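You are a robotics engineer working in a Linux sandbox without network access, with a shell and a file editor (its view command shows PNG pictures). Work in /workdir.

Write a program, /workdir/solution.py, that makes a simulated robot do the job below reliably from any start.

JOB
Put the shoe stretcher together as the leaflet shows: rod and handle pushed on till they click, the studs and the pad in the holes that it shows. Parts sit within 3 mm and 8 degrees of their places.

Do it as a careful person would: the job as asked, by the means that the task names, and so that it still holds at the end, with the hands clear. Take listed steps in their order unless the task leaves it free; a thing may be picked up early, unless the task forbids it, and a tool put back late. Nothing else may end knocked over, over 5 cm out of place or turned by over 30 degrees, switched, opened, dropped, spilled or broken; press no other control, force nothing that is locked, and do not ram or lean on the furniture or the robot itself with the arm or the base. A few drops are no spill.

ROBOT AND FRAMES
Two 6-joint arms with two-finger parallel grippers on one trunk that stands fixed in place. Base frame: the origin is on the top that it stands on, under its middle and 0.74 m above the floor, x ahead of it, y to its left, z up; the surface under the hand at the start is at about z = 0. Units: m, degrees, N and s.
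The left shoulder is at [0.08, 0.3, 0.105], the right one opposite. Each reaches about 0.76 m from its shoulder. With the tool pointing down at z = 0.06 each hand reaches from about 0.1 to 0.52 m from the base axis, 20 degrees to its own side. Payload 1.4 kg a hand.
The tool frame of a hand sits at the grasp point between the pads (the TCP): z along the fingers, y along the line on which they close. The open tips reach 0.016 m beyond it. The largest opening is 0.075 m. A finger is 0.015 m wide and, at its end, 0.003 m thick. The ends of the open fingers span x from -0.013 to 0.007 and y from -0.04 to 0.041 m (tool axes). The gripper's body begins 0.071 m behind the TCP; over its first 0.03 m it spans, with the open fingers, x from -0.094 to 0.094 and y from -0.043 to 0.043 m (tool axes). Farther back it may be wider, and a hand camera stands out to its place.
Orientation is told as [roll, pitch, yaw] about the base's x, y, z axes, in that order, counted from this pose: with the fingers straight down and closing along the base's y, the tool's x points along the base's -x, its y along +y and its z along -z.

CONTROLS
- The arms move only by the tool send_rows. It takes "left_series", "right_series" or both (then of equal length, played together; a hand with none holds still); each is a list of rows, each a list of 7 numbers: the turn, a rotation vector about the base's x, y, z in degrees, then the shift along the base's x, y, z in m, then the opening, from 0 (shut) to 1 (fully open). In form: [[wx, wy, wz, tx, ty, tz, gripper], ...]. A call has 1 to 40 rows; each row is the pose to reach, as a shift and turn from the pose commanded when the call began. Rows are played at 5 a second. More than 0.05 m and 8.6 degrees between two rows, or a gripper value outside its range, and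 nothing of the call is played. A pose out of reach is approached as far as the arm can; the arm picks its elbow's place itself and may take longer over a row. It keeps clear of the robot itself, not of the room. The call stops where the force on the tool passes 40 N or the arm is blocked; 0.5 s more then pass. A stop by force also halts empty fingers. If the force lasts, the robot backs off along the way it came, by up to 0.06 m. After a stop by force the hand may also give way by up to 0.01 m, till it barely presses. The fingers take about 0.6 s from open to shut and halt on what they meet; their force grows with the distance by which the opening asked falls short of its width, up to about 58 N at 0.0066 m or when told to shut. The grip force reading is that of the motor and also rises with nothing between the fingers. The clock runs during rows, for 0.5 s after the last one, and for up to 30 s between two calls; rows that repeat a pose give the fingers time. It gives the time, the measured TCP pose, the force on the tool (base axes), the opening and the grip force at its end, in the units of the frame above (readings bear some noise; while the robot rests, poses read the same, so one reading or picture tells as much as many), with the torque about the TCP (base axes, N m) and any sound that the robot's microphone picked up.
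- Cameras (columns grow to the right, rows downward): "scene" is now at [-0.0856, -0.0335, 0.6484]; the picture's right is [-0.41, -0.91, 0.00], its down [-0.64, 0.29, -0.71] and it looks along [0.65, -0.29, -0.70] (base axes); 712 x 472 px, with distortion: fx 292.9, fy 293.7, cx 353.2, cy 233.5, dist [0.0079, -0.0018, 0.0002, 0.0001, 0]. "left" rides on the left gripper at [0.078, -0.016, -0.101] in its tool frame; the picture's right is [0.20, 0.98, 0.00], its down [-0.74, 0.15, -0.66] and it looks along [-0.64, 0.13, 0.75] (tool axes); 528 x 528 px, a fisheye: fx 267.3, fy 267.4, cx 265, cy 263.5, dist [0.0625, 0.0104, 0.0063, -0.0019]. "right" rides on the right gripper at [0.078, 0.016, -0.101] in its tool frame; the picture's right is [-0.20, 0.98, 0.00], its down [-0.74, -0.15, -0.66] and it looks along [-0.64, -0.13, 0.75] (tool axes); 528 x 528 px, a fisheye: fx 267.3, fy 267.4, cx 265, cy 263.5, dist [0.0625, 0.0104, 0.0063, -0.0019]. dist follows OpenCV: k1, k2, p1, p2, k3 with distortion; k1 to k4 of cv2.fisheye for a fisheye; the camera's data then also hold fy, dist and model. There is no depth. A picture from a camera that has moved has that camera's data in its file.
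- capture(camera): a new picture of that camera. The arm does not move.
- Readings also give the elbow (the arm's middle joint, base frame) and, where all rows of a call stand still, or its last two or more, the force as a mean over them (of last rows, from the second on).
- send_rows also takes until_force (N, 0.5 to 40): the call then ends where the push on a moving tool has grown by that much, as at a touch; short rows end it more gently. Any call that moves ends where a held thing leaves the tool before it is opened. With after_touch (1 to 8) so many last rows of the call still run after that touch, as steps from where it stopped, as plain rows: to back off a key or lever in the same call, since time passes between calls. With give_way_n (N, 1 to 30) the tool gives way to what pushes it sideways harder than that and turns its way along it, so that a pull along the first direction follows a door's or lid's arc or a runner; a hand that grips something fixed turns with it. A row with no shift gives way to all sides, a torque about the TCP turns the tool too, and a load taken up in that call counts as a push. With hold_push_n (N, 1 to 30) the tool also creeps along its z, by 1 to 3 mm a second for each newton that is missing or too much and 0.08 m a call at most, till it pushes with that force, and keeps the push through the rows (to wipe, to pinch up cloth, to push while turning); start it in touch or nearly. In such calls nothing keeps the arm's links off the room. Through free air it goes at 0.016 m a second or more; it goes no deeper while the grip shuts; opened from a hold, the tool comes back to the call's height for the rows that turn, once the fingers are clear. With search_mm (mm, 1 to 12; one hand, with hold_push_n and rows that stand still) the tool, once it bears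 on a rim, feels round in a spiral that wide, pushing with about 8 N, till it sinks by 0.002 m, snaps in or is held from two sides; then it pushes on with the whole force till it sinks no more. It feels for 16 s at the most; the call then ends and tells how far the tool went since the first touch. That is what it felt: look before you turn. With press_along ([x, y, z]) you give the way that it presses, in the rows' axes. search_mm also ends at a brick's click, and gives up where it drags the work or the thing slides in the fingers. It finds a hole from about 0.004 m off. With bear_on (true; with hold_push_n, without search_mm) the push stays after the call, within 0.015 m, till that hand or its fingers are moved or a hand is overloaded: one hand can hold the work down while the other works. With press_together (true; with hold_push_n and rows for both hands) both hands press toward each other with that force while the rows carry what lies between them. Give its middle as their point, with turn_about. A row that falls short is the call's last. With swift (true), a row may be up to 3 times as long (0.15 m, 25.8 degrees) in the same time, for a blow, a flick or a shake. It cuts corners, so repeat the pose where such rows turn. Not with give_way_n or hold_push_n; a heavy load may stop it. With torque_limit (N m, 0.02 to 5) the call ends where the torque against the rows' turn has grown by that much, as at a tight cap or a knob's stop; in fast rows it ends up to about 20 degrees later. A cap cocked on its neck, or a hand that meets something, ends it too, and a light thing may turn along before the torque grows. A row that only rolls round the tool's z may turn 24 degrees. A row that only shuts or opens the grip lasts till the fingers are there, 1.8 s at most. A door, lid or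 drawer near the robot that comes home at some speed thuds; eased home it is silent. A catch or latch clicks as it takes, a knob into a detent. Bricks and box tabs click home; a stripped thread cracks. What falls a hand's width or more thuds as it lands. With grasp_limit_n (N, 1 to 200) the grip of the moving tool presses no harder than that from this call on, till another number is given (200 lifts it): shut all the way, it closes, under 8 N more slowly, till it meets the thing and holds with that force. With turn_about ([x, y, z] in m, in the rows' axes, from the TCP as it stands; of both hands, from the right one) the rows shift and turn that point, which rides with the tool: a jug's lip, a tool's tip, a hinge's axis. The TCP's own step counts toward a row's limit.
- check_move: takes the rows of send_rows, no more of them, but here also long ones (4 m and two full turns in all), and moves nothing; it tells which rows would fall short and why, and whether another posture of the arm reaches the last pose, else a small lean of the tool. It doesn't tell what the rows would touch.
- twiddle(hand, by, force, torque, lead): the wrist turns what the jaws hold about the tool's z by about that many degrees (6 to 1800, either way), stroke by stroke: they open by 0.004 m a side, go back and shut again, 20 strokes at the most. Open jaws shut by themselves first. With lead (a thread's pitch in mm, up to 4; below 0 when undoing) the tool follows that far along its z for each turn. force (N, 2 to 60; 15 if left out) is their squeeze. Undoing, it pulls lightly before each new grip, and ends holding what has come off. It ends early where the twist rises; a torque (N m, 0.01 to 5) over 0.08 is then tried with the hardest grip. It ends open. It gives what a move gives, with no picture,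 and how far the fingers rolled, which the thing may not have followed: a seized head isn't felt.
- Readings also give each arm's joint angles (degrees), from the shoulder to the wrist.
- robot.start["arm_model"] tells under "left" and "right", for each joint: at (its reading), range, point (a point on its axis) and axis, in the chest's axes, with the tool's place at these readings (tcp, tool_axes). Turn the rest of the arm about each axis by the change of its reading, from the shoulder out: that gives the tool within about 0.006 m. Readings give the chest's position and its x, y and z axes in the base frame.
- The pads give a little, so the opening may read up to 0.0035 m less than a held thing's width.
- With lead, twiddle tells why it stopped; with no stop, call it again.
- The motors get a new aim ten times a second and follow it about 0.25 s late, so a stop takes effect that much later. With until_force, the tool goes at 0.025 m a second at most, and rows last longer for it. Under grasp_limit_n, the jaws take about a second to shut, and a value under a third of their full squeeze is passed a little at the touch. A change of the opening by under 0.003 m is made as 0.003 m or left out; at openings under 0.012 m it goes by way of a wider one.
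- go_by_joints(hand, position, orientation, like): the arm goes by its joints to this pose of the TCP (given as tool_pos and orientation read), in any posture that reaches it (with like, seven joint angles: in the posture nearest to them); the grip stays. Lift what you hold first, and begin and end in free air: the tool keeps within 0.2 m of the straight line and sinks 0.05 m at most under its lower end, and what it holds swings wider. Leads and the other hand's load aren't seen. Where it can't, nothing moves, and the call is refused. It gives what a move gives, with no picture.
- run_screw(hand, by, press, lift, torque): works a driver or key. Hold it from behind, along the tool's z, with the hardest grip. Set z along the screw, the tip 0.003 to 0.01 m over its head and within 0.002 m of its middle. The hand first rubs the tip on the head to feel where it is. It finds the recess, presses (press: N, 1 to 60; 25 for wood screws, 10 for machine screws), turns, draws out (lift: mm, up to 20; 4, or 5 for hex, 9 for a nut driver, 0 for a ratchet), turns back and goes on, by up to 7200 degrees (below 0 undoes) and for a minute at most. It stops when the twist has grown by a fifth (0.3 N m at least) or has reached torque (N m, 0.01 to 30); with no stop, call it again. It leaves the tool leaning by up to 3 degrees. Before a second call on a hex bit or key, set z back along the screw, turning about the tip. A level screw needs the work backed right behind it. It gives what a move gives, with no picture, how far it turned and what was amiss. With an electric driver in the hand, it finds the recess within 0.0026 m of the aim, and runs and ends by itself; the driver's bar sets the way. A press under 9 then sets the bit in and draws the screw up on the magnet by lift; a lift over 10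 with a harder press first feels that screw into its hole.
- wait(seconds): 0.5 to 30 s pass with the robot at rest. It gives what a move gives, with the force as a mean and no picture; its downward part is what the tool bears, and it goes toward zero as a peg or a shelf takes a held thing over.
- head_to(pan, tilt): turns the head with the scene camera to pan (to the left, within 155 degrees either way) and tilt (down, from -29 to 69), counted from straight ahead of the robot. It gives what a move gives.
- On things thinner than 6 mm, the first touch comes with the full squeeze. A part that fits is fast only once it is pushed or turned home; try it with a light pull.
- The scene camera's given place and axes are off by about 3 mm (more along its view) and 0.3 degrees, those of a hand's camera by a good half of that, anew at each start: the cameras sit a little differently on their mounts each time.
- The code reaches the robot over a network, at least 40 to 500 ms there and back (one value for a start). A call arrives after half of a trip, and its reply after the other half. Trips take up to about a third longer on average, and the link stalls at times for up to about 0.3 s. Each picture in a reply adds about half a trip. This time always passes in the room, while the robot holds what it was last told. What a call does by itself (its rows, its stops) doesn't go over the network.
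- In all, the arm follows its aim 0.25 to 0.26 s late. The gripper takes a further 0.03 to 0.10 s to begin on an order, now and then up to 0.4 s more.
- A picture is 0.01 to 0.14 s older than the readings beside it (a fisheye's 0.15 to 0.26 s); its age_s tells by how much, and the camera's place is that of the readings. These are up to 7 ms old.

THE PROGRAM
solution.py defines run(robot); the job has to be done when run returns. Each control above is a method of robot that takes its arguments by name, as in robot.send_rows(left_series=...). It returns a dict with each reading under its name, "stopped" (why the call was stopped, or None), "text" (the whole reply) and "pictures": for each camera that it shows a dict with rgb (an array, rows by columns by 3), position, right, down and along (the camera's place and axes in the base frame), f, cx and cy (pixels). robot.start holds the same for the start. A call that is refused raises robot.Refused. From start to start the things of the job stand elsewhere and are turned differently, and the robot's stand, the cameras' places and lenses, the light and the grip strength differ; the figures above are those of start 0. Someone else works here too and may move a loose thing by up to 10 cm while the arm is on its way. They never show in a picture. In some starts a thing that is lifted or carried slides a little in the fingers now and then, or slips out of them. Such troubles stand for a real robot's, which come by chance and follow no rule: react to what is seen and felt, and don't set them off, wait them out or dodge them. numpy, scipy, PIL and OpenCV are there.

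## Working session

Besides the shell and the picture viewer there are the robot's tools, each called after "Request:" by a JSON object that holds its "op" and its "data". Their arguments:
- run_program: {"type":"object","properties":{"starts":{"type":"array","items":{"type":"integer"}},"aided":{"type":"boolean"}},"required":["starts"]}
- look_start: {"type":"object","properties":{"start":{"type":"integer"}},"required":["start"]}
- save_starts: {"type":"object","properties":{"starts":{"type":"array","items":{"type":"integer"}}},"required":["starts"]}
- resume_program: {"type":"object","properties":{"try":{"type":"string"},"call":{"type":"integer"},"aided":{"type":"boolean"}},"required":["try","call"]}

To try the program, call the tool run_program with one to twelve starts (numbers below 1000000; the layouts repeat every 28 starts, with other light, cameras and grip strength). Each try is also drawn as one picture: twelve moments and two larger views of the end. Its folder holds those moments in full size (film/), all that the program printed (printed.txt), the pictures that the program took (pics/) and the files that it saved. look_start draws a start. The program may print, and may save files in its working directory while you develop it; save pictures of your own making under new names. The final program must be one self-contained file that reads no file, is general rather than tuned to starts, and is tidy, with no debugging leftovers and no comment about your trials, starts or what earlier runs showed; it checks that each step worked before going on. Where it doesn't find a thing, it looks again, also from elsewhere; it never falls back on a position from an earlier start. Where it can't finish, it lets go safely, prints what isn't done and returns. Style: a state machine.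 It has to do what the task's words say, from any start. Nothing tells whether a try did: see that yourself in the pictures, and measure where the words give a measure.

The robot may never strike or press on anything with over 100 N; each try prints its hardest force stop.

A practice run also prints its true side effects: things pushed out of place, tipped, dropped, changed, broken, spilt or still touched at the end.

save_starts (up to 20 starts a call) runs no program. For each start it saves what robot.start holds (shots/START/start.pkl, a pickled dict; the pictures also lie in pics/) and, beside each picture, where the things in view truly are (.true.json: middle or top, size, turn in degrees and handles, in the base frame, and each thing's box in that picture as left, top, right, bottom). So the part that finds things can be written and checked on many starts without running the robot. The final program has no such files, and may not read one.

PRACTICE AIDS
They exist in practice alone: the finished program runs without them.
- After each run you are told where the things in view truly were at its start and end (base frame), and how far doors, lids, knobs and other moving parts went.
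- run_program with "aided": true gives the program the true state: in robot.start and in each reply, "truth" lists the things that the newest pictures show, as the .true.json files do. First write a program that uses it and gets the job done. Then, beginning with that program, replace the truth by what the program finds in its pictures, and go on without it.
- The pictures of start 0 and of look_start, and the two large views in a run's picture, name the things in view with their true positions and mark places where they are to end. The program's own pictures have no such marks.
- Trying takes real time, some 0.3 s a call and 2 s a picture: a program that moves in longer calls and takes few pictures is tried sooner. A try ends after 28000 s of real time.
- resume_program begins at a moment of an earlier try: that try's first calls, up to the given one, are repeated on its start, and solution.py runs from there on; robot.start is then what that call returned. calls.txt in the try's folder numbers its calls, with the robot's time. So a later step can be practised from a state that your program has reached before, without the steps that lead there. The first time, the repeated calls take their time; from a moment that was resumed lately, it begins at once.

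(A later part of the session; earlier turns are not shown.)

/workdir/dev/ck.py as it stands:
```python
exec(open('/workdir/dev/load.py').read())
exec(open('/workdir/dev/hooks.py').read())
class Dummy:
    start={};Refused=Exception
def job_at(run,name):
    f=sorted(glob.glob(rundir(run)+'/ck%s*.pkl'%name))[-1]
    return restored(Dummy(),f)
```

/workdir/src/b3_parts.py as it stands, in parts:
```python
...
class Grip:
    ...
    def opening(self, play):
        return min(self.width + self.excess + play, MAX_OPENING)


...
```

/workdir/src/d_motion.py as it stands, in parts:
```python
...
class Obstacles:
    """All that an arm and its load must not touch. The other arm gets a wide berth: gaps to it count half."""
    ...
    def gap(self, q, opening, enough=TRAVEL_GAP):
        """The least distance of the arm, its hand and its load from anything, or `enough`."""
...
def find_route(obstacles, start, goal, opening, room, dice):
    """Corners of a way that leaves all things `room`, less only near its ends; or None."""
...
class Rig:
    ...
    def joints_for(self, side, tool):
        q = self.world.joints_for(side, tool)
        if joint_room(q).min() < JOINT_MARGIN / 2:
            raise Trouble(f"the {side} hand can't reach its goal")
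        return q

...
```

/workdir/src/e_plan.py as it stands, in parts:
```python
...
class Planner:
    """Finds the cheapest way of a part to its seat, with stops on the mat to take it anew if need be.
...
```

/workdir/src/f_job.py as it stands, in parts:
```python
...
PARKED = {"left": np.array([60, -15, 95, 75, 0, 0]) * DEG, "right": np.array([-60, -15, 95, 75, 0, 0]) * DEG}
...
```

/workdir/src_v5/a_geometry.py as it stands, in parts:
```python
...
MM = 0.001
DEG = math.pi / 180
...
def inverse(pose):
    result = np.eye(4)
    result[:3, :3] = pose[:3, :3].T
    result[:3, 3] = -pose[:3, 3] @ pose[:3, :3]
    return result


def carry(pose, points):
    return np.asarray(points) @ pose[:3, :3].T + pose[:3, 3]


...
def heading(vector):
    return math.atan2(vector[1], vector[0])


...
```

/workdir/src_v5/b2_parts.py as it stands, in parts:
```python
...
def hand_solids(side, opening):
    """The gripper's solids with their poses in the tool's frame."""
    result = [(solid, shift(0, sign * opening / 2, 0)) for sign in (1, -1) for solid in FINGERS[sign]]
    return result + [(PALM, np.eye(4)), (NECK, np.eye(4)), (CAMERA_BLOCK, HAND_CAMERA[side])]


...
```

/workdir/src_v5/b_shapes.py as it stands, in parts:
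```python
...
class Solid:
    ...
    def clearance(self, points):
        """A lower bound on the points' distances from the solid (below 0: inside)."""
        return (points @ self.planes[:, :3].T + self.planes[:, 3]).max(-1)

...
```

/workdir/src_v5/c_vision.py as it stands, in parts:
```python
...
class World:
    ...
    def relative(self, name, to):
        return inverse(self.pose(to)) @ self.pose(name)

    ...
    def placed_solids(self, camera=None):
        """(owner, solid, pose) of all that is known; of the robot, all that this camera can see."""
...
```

View /workdir/runs/028_start300/film.png

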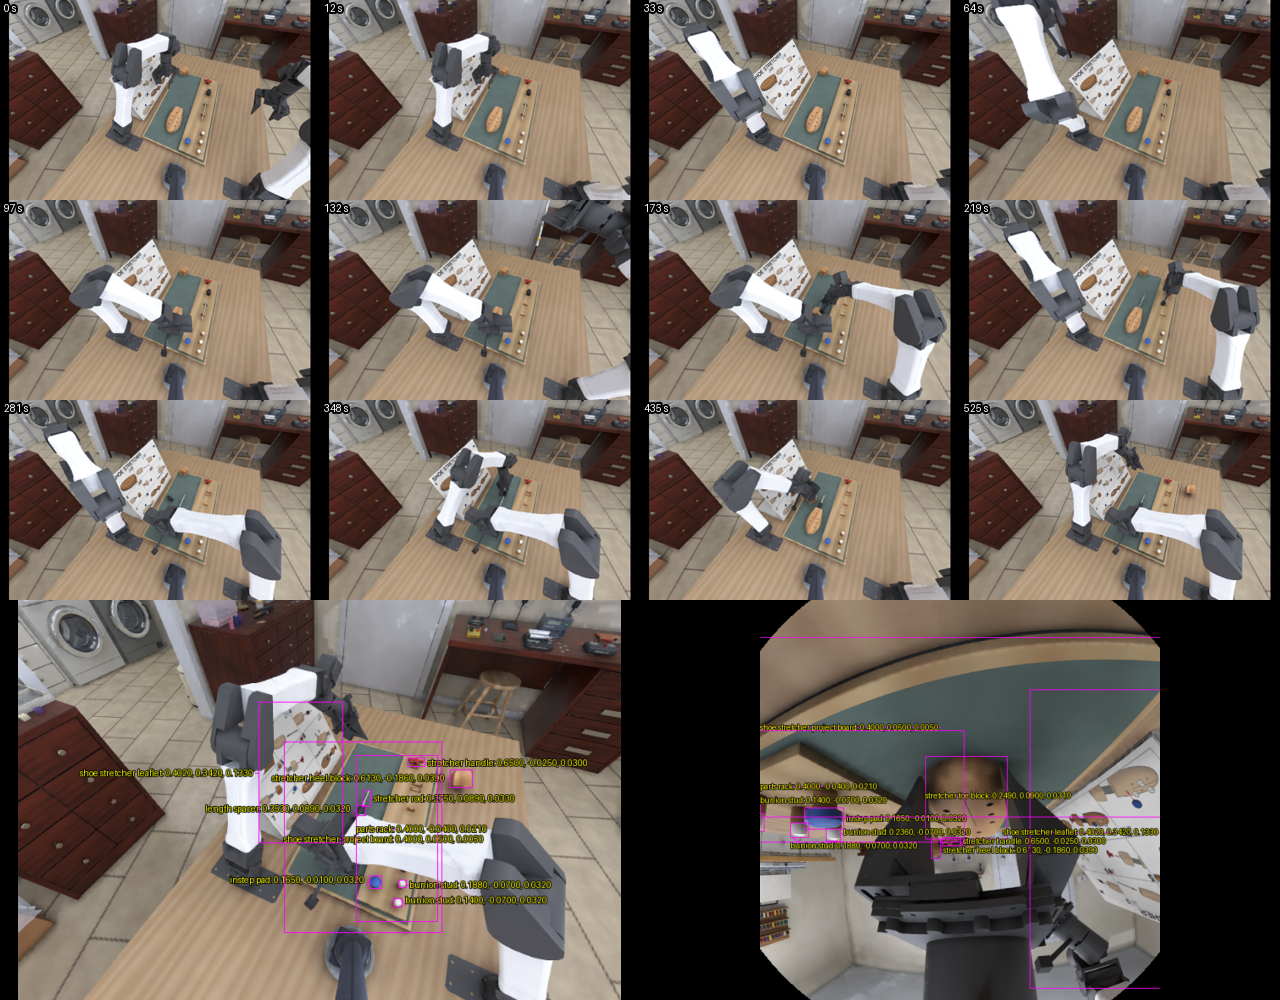

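```bash
cd /workdir; cat dev/m.py; cat dev/t36.py; python3 dev/t36.py handle red 28/333:110 28/333:113 28/333:114 2>&1 | tail -3; cp v/a.png v/b.png; python3 dev/t36.py stud1 white 28/406:115 28/406:118 28/406:121 2>&1 | tail -3; sed -n 1,146p src/c_vision.py
```

```text
import sys,glob,cv2,numpy as np
sys.path.insert(0,'/workdir/dev')
from common import mont,lab
from common import rundir
run=rundir(sys.argv[1])
ids=[int(a) for a in sys.argv[2:]]
n=1 if len(ids)==1 else 2 if len(ids)<=4 else 3 if len(ids)<=9 else 4
size={1:1056,2:800,3:560,4:420}[n]
ims=[]
for i in ids:
    im=cv2.imread(run+'/o%03d.jpg'%i);k=size/im.shape[1]
    ims.append(lab(cv2.resize(im,None,fx=k,fy=k,interpolation=cv2.INTER_AREA),i))
mont(ims,n,'/workdir/v/a.png')
exec(open('/workdir/dev/t23.py').read().split("if __name__")[0])
# overlay crop + mask of a colour
name,col=sys.argv[1:3];ims=[]
for f in sys.argv[3:]:
    r,i=f.split(':')
    w,pic,p=world_at(rundir(r)+'/p%03d.pkl'%int(i))
    cam=w.camera_pose(pic)
    pts=np.vstack([carry(w.pose(name),s.corners) for s in SHAPES[name]]);px=pic.pixels(carry(inverse(cam),pts))
    px=px[pic.shows(px,0)]
    c=(px.min(0)+px.max(0))/2;h=int(max(np.ptp(px,axis=0).max()/2+20,40))
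    o=overlay(w,pic,k=2,show=())
    if pic.fisheye:o=o[::-1,::-1]
    m=cv2.resize(np.repeat((255*pic.mask(col)).astype(np.uint8)[...,None],3,-1),None,fx=2,fy=2)
    for im in (o,m):
        im=cv2.getRectSubPix(np.ascontiguousarray(im),(4*h,4*h),(2*c[0],2*c[1]))
        im=cv2.resize(im,(400,400),interpolation=cv2.INTER_AREA if h>100 else cv2.INTER_LINEAR)
        ims.append(lab(np.ascontiguousarray(im[::-1,::-1] if pic.fisheye else im),f))
    print(f,w.colours[pic.camera])
mont(ims,4)
28/333:110 (array([ 88.75, 105.35, 102.06], dtype=float32), 1.0183171838512244)
28/333:113 (array([ 91.86, 108.3 , 104.64], dtype=float32), 0.9881470272810677)
28/333:114 (array([ 94.34, 110.96, 107.96], dtype=float32), 0.9774511624273312)
28/406:115 (array([82.8 , 93.99, 84.83], dtype=float32), 1.0235366068902163)
28/406:118 (array([84.72, 96.47, 87.41], dtype=float32), 1.0180599845749387)
28/406:121 (array([78.63, 89.7 , 81.46], dtype=float32), 1.0202647412545027)
# ---------------------------------------------------------------- pictures

MAT_COLOUR = np.array([85.0, 97.0, 90.0])
DARK = -0.6  # logarithm of brightness, relative to the mat's


def ramp(values, zero, one):
    return np.clip((values - zero) / (one - zero), 0, 1)


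def sample(image, pixels):
    flat = pixels.reshape(len(pixels), -1, 2).astype(np.float32)
    values = cv2.remap(image, flat[..., 0], flat[..., 1], cv2.INTER_LINEAR, borderMode=cv2.BORDER_REPLICATE)
    return values.reshape(pixels.shape[:-1] + image.shape[2:])


class Picture:
    """One picture with its lens; colours are judged relative to the green mat's."""

    def __init__(self, camera, data):
        self.camera = camera
        self.raw = np.asarray(data["rgb"], np.float32)
        self.size = np.array(self.raw.shape[1::-1])
        self.focal = np.array([data["f"], data["fy"]])
        self.centre = np.array([data["cx"], data["cy"]])
        self.fisheye = data["model"] == "fisheye"
        self.bend = np.array(data["dist"][:4] if self.fisheye else [*data["dist"][:2], 0, 0])
        self.given_pose = frame(data["right"], data["along"], data["position"])
        self.balance(MAT_COLOUR)

    def balance(self, mat_colour, saturation=1.0):
        self.rgb = cv2.GaussianBlur(self.raw, (0, 0), 0.6) * (MAT_COLOUR / mat_colour).astype(np.float32)
        logs = np.log(self.rgb + 4) - np.log(MAT_COLOUR + 4).astype(np.float32)
        self.tones = (logs[..., 0] - logs[..., 1]) / saturation, (logs[..., 2] - logs[..., 1]) / saturation, logs[..., 1].copy()
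        self.masks = {}

    def _distort(self, t):
        k, s = self.bend, t * t
        return t * (1 + s * (k[0] + s * (k[1] + s * (k[2] + s * k[3]))))

    def pixels(self, points):
        """Where points in the camera's frame appear."""
        off = np.hypot(points[..., 0], points[..., 1])
        angle = np.minimum(np.arctan2(off, points[..., 2]), 1.4)
        radius = self._distort(angle if self.fisheye else np.tan(np.minimum(angle, 1.1)))
        return points[..., :2] * (radius / np.maximum(off, 1e-12))[..., None] * self.focal + self.centre

    def rays(self, pixels):
        plane = (pixels - self.centre) / self.focal
        radius = np.linalg.norm(plane, axis=-1, keepdims=True)
        grid = np.linspace(0, 1.9 if not self.fisheye else 1.4, 1500)
        t = np.interp(radius, self._distort(grid), grid)
        angle = t if self.fisheye else np.arctan(t)
        return np.concatenate([unit(plane) * np.sin(angle), np.cos(angle)], axis=-1)

    def shows(self, pixels, border=4):
        inside = ((pixels > border) & (pixels < self.size - 1 - border)).all(-1)
        return inside & (np.linalg.norm(pixels - self.centre, axis=-1) < 305) if self.fisheye else inside

    def mask(self, colour):
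        """How well each pixel has one of the named colours, from 0 to 1."""
        if colour not in self.masks:
            self.masks[colour] = self._judge(colour, *self.tones).astype(np.float32)
        return self.masks[colour]

    def _judge(self, colour, red, blue, light):
        if colour == "mat":
            return ramp(red - 0.3 * blue, 0.16, 0.05) * ramp(np.abs(blue), 0.22, 0.10) * ramp(light, -1.2, -0.8)
        if colour == "wood":
            return (ramp(red - 0.5 * blue, 0.16, 0.34) * ramp(red + blue, 0.55, 0.35) * ramp(blue, -0.70, -0.52)
                    * ramp(light, -1.1, -0.7))
        if colour == "lit wood":
            brightest = cv2.dilate(self.rgb[..., 0] * self.mask("wood"), np.ones((9, 9)))
            return self.mask("wood") * ramp(self.rgb[..., 0] / (brightest + 1), 0.62, 0.82)
        if colour == "beech":
            return self.mask("wood") * (0.55 + 0.45 * ramp(red, 0.32, 0.39))
        if colour == "brass":
            return ramp(blue + 0.6 * red, -0.17, -0.38) * ramp(blue, -0.35, -0.55)
        if colour == "red":
            return ramp(red + blue, 0.35, 0.70) * ramp(red, 0.4, 0.65)
        if colour == "blue":
            return ramp(blue - 0.3 * red, 0.06, 0.22)
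        if colour == "steel":
            return ramp(red, 0.04, 0.11) * ramp(red - blue, 0.55, 0.35) * ramp(red, 0.33, 0.26) * ramp(light, -0.6, -0.4)
        if colour == "hole":
            around = cv2.morphologyEx(self.rgb[..., 0].copy(), cv2.MORPH_CLOSE, np.ones((27, 27)))
            return ramp(self.rgb[..., 0] / (around + 1), 0.75, 0.45)
        grey = ramp(blue, -0.16, -0.05) * ramp(blue, 0.40, 0.28) * ramp(red, 0.45, 0.3)
        if colour == "finger":
            return ramp(light, -0.15, -0.4) * ramp(blue, -0.35, -0.2) * ramp(np.abs(red - 0.15), 0.35, 0.2)
        if colour == "black":
            return grey * ramp(light, 0.05, -0.2) * np.maximum(ramp(red + blue, 0.03, 0.12), ramp(light, -0.45, -0.7))
        white = grey * ramp(light, 0.15, 0.4)
        if colour == "white in shade":
            return np.maximum(white, grey * ramp(red, 0.05, 0.11) * ramp(red - blue, 0.36, 0.24) * ramp(light, -0.5, -0.3))
        return white

    def find_edges(self, pixels, normals, reach, colour):
        """Along each outward normal, the offset at which `colour` ends, and how sure that is.

        Sureness is -1 where there is nothing to be seen: the colour goes on past the outline, or all is dark.
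        """
        steps = np.arange(-math.ceil(reach.max()) - 2.5, math.ceil(reach.max()) + 2.6, 0.5)
        line = pixels[:, None] + steps[:, None] * normals[:, None]
        along = (normals[:, ::-1] * [1, -1])[:, None]
        signal = 300 * self.tones[0][..., None].repeat(2, -1) if colour == "steel" else self.rgb  # steel mirrors lamps
        rgb = sum(sample(signal, line + k * along) for k in (-1, 0, 1)) / 3
        mask = sample(self.mask(colour), line)
        slope = (rgb[:, 7:-3] - rgb[:, 3:-7])
        slope = np.linalg.norm(slope - 0.45 * slope.mean(-1, keepdims=True), axis=-1)
        inner, outer = np.maximum(mask[:, :-10], mask[:, 2:-8]), np.minimum(mask[:, 10:], mask[:, 8:-2])
        sure = (inner - outer) * ramp(slope, 3, 12)
        steps = steps[5:-5]
        peak = (slope[:, 1:-1] >= slope[:, :-2]) & (slope[:, 1:-1] > slope[:, 2:])
        near = np.abs(steps[1:-1]) / reach[:, None]
        score = sure[:, 1:-1] * peak * (near <= 1) * (1 - 0.5 * near) * np.minimum(slope[:, 1:-1], 60) ** 0.3
        rows, best = np.arange(len(pixels)), score.argmax(1) + 1
        before, at, after = (slope[rows, best + k] for k in (-1, 0, 1))
        offset = steps[best] + 0.25 * (before - after) / np.minimum(before - 2 * at + after, -1e-6)
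        sure = np.where(score[rows, best - 1] > 0, sure[rows, best], 0)
        flanks = np.abs(np.abs(np.arange(mask.shape[1]) - mask.shape[1] // 2) - 5) <= 1
        blank = (mask[:, flanks].min(1) > 0.25) | (sample(self.tones[2], line[:, flanks]).max(1) < DARK)
        found = np.where(sure > 0.25, offset, np.nan)
        beside = np.lib.stride_tricks.sliding_window_view(np.pad(found, 3, constant_values=np.nan), 7)
        support = (np.abs(beside - found[:, None]) < 1 + 0.15 * reach[:, None]).sum(1)
        return offset, np.where(support >= 3, sure * support / 7, -1.0 * blank)


# ---------------------------------------------------------------- the world as the robot believes it

class Body:
    """A rigid thing, placed relative to a parent: another body, a hand or the base (None)."""

    def __init__(self, name, states):
        self.name, self.states = name, states
        self.parent = None
        self.local = None


class Outline:
    """Points on the visible outline of one solid in one picture."""

    def __init__(self, body, solid, points, normals):
        self.body, self.solid, self.points, self.normals = body, solid, points, normals
```

View /workdir/v/b.png

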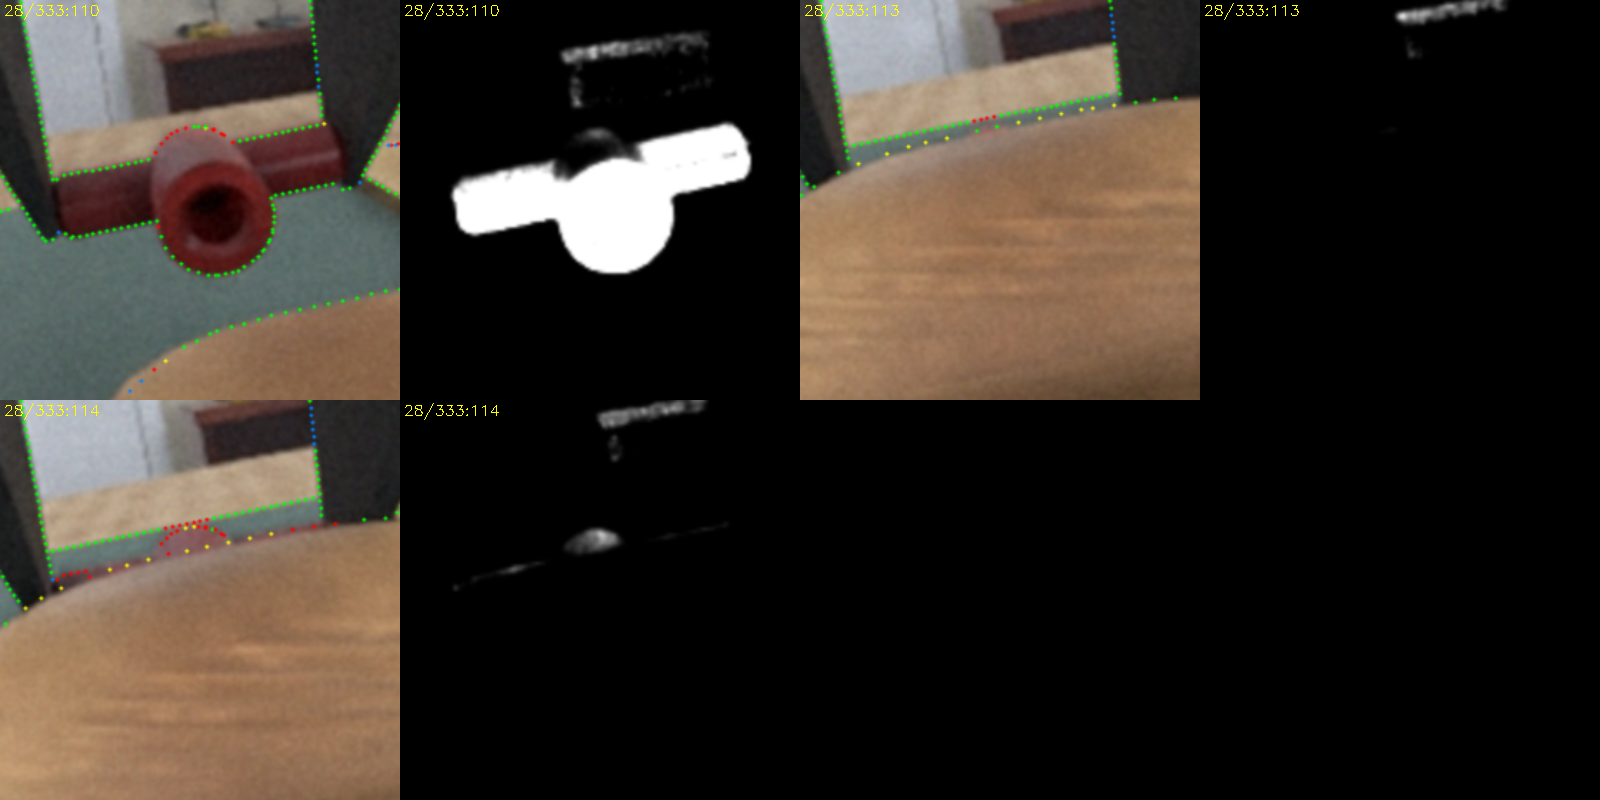

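View /workdir/v/a.png

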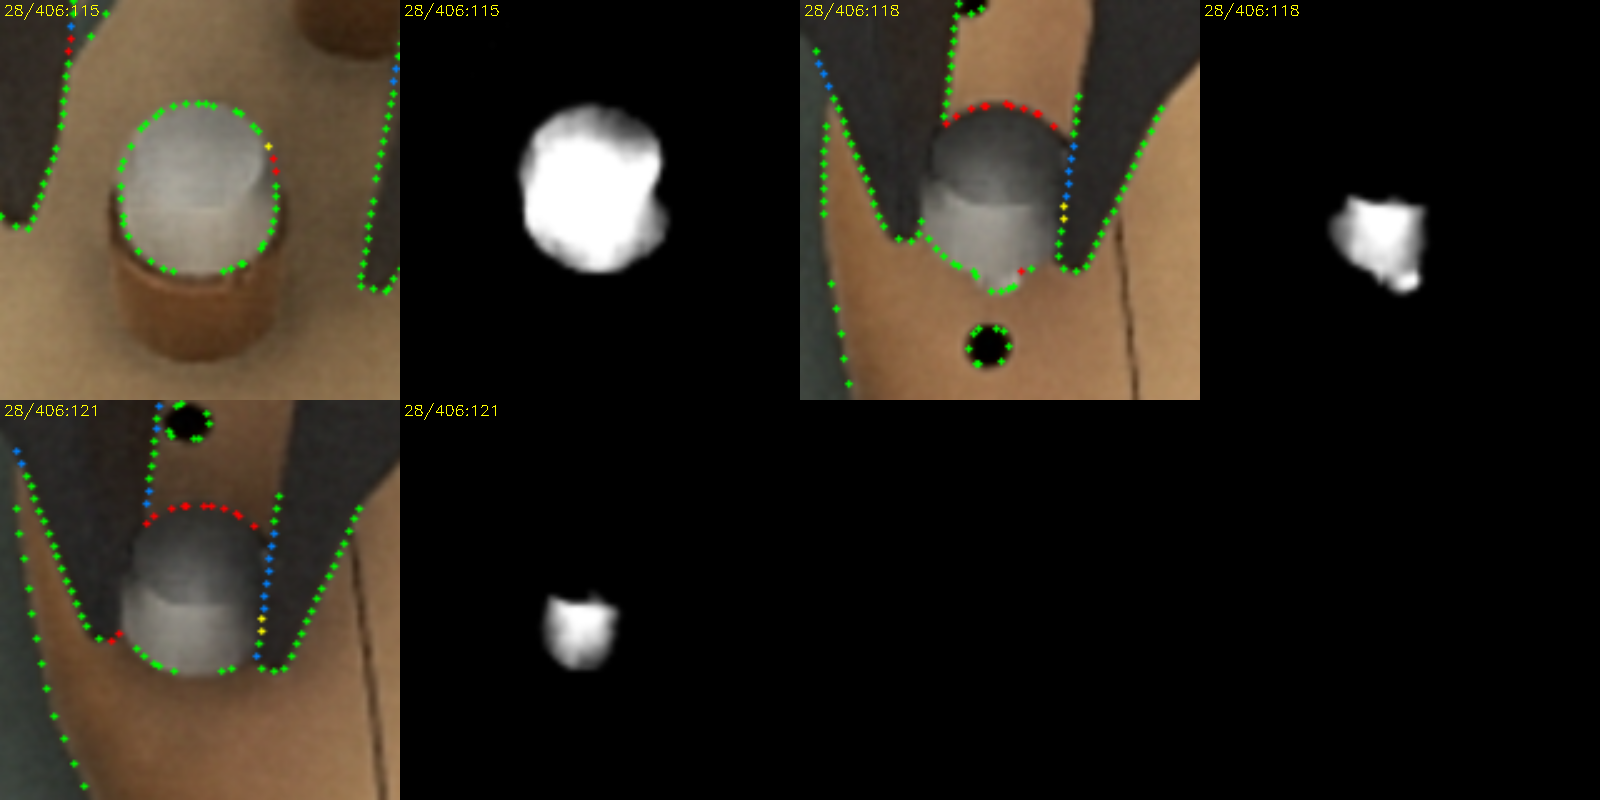

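```bash
cd /workdir; grep -A6 'PLAN handle' runs/028_start333/printed.txt | grep -vE 'look|MAKE|TAKE|PUT|^--' | cut -c1-120; cat > dev/t59.py <<'EOF'
exec(open('/workdir/dev/ck.py').read())
job,st=job_at('28/363','282_PLAN');w=job.world
print(w.relative('handle','board')[:3,3]/MM, heading(w.relative('handle','board')[:3,0])/DEG, job.holder)
p=Planner(w,'handle')
T=p.pick
for pl in range(2):
  for h in np.nonzero(np.isfinite(T.costs[pl]))[0]:
    side,grip=p.holds[h]
    tools=T.sweep(T.poses[pl]@grip.tool)
    g=[round(p.obstacles[side].gap(w.joints_for(side,t),grip.opening(0.016),0.01)/MM,1) for t in tools]
    if min(g)>-3: print(side,'tilt %.0f'%(math.acos(-tools[0][2,2])/DEG),grip.cost,T.costs[pl,h].round(2),[float(x) for x in g],'mount',p.mount.costs[:,h].min().round(1))
job,st=job_at('28/376','221_DRAW_RACK');w=job.world
ob=Obstacles(w,'left');print('376 gap',ob.gap(w.joints['left'],w.opening['left'])/MM, ob.gap(PARKED['left'],w.opening['left'])/MM, w.joints['left']/DEG,w.joints['right']/DEG)
for room in (0.025,0.0125,0.005):
    print(room,find_route(ob,w.joints['left'],PARKED['left'],w.opening['left'],room,job.rig.dice) is not None)
ob.weights[:]=1;print(ob.gap(w.joints['left'],w.opening['left'])/MM)
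for room in (0.025,0.0125,0.005):
    print(room,find_route(ob,w.joints['left'],PARKED['left'],w.opening['left'],room,job.rig.dice) is not None)
EOF
python3 dev/t59.py
```

```text
PLAN handle [call 252, 745 s, clock 649]
   plan cost 10.2
      right c 1.4 g 0.5 [25.8  0.   0. ] tilt 50 q [31 56 52 29 24 23] at [198.1 -75.4] yaw 0
      right c 1.7 g 0.5 [25.8  0.   0. ] tilt 50 q [53 57 52 30 30 29] at [ 54.3 105.8] yaw 15
      left c 0.5 g 0.5 [25.8  0.   0. ] tilt 30 q [-23  27  95  36 -20 -33] at [ 54.3 105.8] yaw 15
      left c 2.7 g 0.5 [25.8  0.   0. ] tilt 30 q [-32  26  93  37 -18 -27] at [29.1 42.4] yaw 1
PLAN handle [call 266, 774 s, clock 676]
   plan cost 7.7
      right c 0.0 g 0.0 [25.8  0.   0. ] tilt 49 q [31 56 46 36 24 23] at [196.8 -75. ] yaw -0
      right c 0.9 g 0.0 [25.8  0.   0. ] tilt 50 q [ 49  42  80  14 -19 -16] at [-4.2 94.3] yaw 75
      right c 0.9 g 0.5 [25.8  0.   0. ] tilt 40 q [ 50  49  63  34 -15 -18] at [-4.2 94.3] yaw 75
      right c 2.4 g 0.5 [25.8  0.   0. ] tilt 40 q [51 50 55 49 31 44] at [29.1 42.4] yaw 1
PLAN handle [call 277, 804 s, clock 701]
   plan cost 3.8
      right c 0.9 g 0.5 [25.8  0.   0. ] tilt 41 q [ 50  48  64  33 -18 -23] at [-3.6 92.8] yaw 80
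      right c 2.4 g 0.5 [25.8  0.   0. ] tilt 40 q [51 50 57 48 31 44] at [28.4 41.8] yaw 1
[118.3  22.6   9.1] 28.445627696302946 None
left tilt 46 0.5 0.73 [-1.7, 10.0, 3.5] mount 0.7
left tilt 41 0.5 0.62 [-1.5, 10.0, 8.3] mount 0.5
left tilt 36 0.5 0.91 [-1.2, 10.0, 10.0] mount 0.4
left tilt 31 0.5 1.39 [-0.9, 10.0, 10.0] mount 0.3
right tilt 51 0.5 0.89 [-1.9, 10.0, 10.0] mount 0.8
right tilt 46 0.5 0.73 [-1.7, 10.0, 10.0] mount 0.7
right tilt 41 0.5 0.9 [-1.5, 10.0, 10.0] mount 1.0
right tilt 36 0.5 1.6 [-1.2, 10.0, 10.0] mount 1.5
376 gap 2.446438653232088 25.0 [-42.1   5.  116.7  26.  -26.4 -31. ] [79.5 28.4 91.1 53.3 32.2 76.8]
0.025 False
0.0125 False
0.005 False
3.8214883931455432
0.025 True
0.0125 True
0.005 True
```

```bash
cd /workdir; cat dev/blame.py; cat > dev/t60.py <<'EOF'
exec(open('/workdir/dev/ck.py').read())
np.set_printoptions(precision=2)
job,st=job_at('28/363','282_PLAN');w=job.world
P=w.relative('handle','board');print(P[:3,:3], P[:3,3]/MM)
p=Planner(w,'handle')
T=p.pick
for h in np.nonzero(np.isfinite(T.costs[0]))[0]:
    side,grip=p.holds[h]
    if side=='left' and grip.cost==0.5:
        tool=T.poses[0]@grip.tool
        pts=np.vstack([carry(inverse(w.pose('board'))@tool@pose,s.corners) for s,pose in hand_solids(side,grip.opening(0.016))])
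        print('tilt %.0f'%(math.acos(-tool[2,2])/DEG),pts[pts[:,2].argmin()]/MM)
        for name,solid,pose in w.placed_solids():
            if name in ('handle','left','left arm','right','right arm') or not solid.opaque: continue
            g=min(solid.clearance(carry(inverse(pose)@tool@hp,s.probes)).min() for s,hp in hand_solids(side,grip.opening(0.016)))
            if g<0.002: print('   ',name,solid.colour,g/MM,solid.margin)
EOF
python3 dev/t60.py; sed -n 1,104p src/b2_parts.py
```

```text
def blame(w,side,tool,opening,ignore,extra=()):
    q=w.joints_for(side,tool)
    if joint_room(q).min()<JOINT_MARGIN: return 'joint%d'%joint_room(q).argmin(),-1
    own=[(n,s,tool@p) for n,(s,p) in zip(['tip','root','tip','root','palm','neck','cam'],hand_solids(side,opening))]+[('limb',s,p) for s,p in arm_solids(w.true_chain(side,q))[2:]]
    oth=[(n,s,p) for n,s,p in w.placed_solids() if s.opaque and n not in ignore+(side,side+' arm',OTHER[side],OTHER[side]+' arm')]+[('fix',s,np.eye(4)) for s in (TABLE,*STAND)]+[('holder',s,p) for s,p in extra]
    r=min((min(s2.clearance(carry(inverse(p2)@p,s.probes)).min(),s.clearance(carry(inverse(p)@p2,s2.probes)).min())-s.margin-s2.margin,n+'-'+n2) for n,s,p in own for n2,s2,p2 in oth)
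    return r[1],r[0]
[[ 0.88 -0.47  0.04]
 [ 0.48  0.87 -0.09]
 [ 0.01  0.09  1.  ]] [118.31  22.64   9.07]
tilt 51 [157.03   1.82  -0.95]
    board None -0.8498220921123345 0.0
    rack None -0.42600964866517255 0.0
tilt 46 [156.53   1.53  -0.78]
    board None -0.6812813048207293 0.0
tilt 41 [156.04   1.24  -0.56]
    board None -0.4631471446776587 0.0
tilt 36 [155.58   0.96  -0.3 ]
    board None -0.19707974435480913 0.0
tilt 31 [155.14   0.69   0.01]
    board None 0.1148959625754716 0.0
# Each part's frame has its origin on the side that goes on first and x along the way it comes off.
# The board's frame lies on the mat, x along the board toward the stretcher's handle, y toward the leaflet.

MAT_HEIGHT, RACK_HEIGHT = 0.009, 0.0073
BOARD_LENGTH, BOARD_WIDTH = 0.6, 0.33
AXIS_HEIGHT = 24  # mm, of the bores in both blocks
UP = frame(EZ, -EX, (0, 0, 0))
HOLES = [(-117.05, 17, 2.23), (-117.05, -17, 2.23), (-92.05, 17, 5.64), (-92.05, -17, 5.64),
         (-67.05, 17, 9.41), (-67.05, -17, 9.41), (-40.05, 0, 14.98)]


def board_solids():
    return [Solid(box((-292, 292), (-156.8, 156.8), (-0.02, 0)), "mat", opaque=False, samples=200, blur=0.15),
            Solid(box((-300, 300), (-165, 165), (-9, -0.1)), margin=0)]


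def rack_solids():
    posts = [(-260.5, -30), (-212.5, -30), (-164.5, -30), (-235.5, 30)]
    cradles = [(-47, -9.3, 12.5, 24), (42, -9.3, 12.5, 24), (125, -9.2, 16, 19), (146, -9.2, 16, 19),
               (229, 15, 13, 20), (244, 15, 13, 17)]  # x, y, half width, height
    return ([Solid(box((-285, 285), (-60, 60), (7.29, 7.31)), "lit wood", opaque=False, samples=160, blur=0.15),
             Solid(box((-285, 285), (-60, 60), (0, 7.2)), margin=0)]
            + [Solid(carry(shift(x, y, 0) @ UP, lathe([(7, 9), (23.3, 9)], 12)), margin=0) for x, y in posts]
            + [Solid(box((x - 4, x + 4), (y + sign * half, y + sign * (half - 7)), (7, top)))
               for x, y, half, top in cradles for sign in (1, -1)])


def leaflet_solids():
    face = np.vstack([box((-210, 210), (-96.5, -93), (0,)), box((-210, 210), (56, 59.5), (265,))])
    stand = np.vstack([box((-208, 208), (-93, 96.5), (0,)), box((-208, 208), (59.5,), (262,))])
    return [Solid(face, "white", roughness=1.5, margin=5), Solid(stand, "white", samples=0)]


def toe_solids():
    """Its cross-sections are halves of rounded boxes: (x, half width, height)."""
    sections = [(-152, 2.85, 10.44), (-149, 12.18, 15.96), (-142, 20.11, 20.96), (-130, 28.07, 25.23),
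                (-112, 35, 28.35), (-90, 38.61, 31.14), (-66, 38.68, 34.5), (-35, 32.22, 40.91), (-2, 25.6, 44.15)]
    angles = np.linspace(0, math.pi, 17)
    across, up = np.sign(np.cos(angles)) * np.abs(np.cos(angles)) ** 0.517, np.abs(np.sin(angles)) ** 0.517
    rings = [np.column_stack([np.full(17, x), half * across, height * up - AXIS_HEIGHT]) for x, half, height in sections]
    return ([Solid(np.vstack(half), "beech", roughness=0.4, blur=0.4) for half in (rings[:6], rings[5:])]
            + [Solid(lathe([(-2, 8.5), (0, 8.5)]), "brass", opaque=False, roughness=0.2)]
            + [disc(np.array(hole), (-0.15, hole[1] * 0.005, 1), 2.55, "hole", blur=1.0) for hole in HOLES])


def heel_solids():
    outline = [(0.7, 24.87), (2, 25.66), (30, 26.15), (38, 25.17), (44, 22.81), (49, 19.13), (52, 14.36), (53.8, 7.32)]
    levels = [(0, 1), (3.35, 0), (43, 0), (46, 3.23)]  # height, and how far its edges are rounded off there
    corners = [[27.25 + (x - 27.25) * (1 - inset / 27), sign * y * (1 - inset / 26), z - AXIS_HEIGHT]
               for x, y in outline for sign in (1, -1) for z, inset in levels]
    return ([Solid(corners, "beech", roughness=0.3, samples=120)]
            + [Solid(lathe([(x, 9.07), (x + 0.45, 9.07)]), "brass", opaque=False) for x in (0, 53.9)])


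def rod_solids():
    band = lathe([(0, 1), (143, 1)], 16) * [1, 3.8, 2.9] + [0, 0, 1.1]
    return [Solid(band, "steel", roughness=0.3, samples=120, blur=1.0, upright=True),
            Solid(lathe([(20.55, 7.78), (26.5, 7.78)]), "brass"), Solid(lathe([(0, 4), (143, 4)], 12))]


def handle_solids():
    bar = lathe([(-26.3, 4.7), (-25.3, 5.7), (25.3, 5.7), (26.3, 4.7)], 20)
    return [Solid(lathe([(0, 8.86), (32.6, 8.86)]), "red"), Solid(carry(frame(EY, EZ, (25.75, 0, 0)), bar), "red")]


def button_solids(colour, *head):
    return [Solid(lathe(head), colour), Solid(lathe([(-13, 2.3), (0, 2.3)], 12), colour, roughness=0.2)]


SHAPES = {
    "board": board_solids(), "rack": rack_solids(), "leaflet": leaflet_solids(), "toe": toe_solids(),
    "heel": heel_solids(), "rod": rod_solids(), "spacer": [Solid(lathe([(0, 11.8), (39.5, 11.8)]), "black")],
    "handle": handle_solids(),
    **{name: button_solids("white in shade", (0, 7.96), (6.08, 7.96), (9.11, 6.94), (10.74, 2.93))
       for name in ("stud1", "stud2", "stud3")},
    "pad": button_solids("blue", (0, 13.72), (7.29, 13.72), (10.17, 10.83), (11.8, 5)),
}


def finger_solids(sign):
    tip = np.vstack([box((6.23, -5.69), (0, 2.75), (15.35,)), box((6.3, -31.69), (0.79, 8.02), (-14,))])
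    root = np.vstack([box((6.4, -31.8), (0.69, 8.12), (-13,)), box((7, -62), (0, 26), (-50,)),
                      box((7, -88), (0, 26), (-72,))])
    return [Solid(tip * [1, sign, 1], "finger", margin=1), Solid(root * [1, sign, 1], "finger", margin=2, samples=0)]


FINGERS = {sign: finger_solids(sign) for sign in (1, -1)}
PALM = Solid(box((7, -90), (-46, 46), (-61, -95)), margin=2)
NECK = Solid(carry(shift(-44, 0, 0) @ UP, lathe([(-200, 31), (-90, 31)], 12)), margin=2)
CAMERA_BLOCK = Solid(box((-11.5, 11.5), (-11.5, 11.5), (-24, 0)), margin=3)
LIMBS = [Solid(lathe([(-40, radius), (length / MM + 40, radius)], 8), margin=10)
         for length, radius in ((0.105, 50), (UPPER_ARM, 50), (FOREARM, 45), (WRIST, 45))]
HAND_CAMERA = {side: frame((0.203 * sign, 0.979, 0), (-0.643, 0.133 * sign, 0.754), (0.078, -0.016 * sign, -0.101))
               for side, sign in (("left", 1), ("right", -1))}
TABLE = Solid(box((-1000, 1500), (-1500, 1500), (-50, 0)))
STAND = [Solid(carry(UP, lathe([(0, 50), (60, 50), (110, 36)], 12)), margin=8),
         Solid(np.vstack([box((-25, 25), (-25, 25), (100,)), box((-250, -10), (-70, 70), (700,))]), margin=10),
         *[Solid(box((25, 96), (200 * sign, 400 * sign), (0, 8))) for sign in (1, -1)]]


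def part_solids(name, pose):
    return [(solid, righted(pose) if solid.upright else pose) for solid in SHAPES[name]]
```

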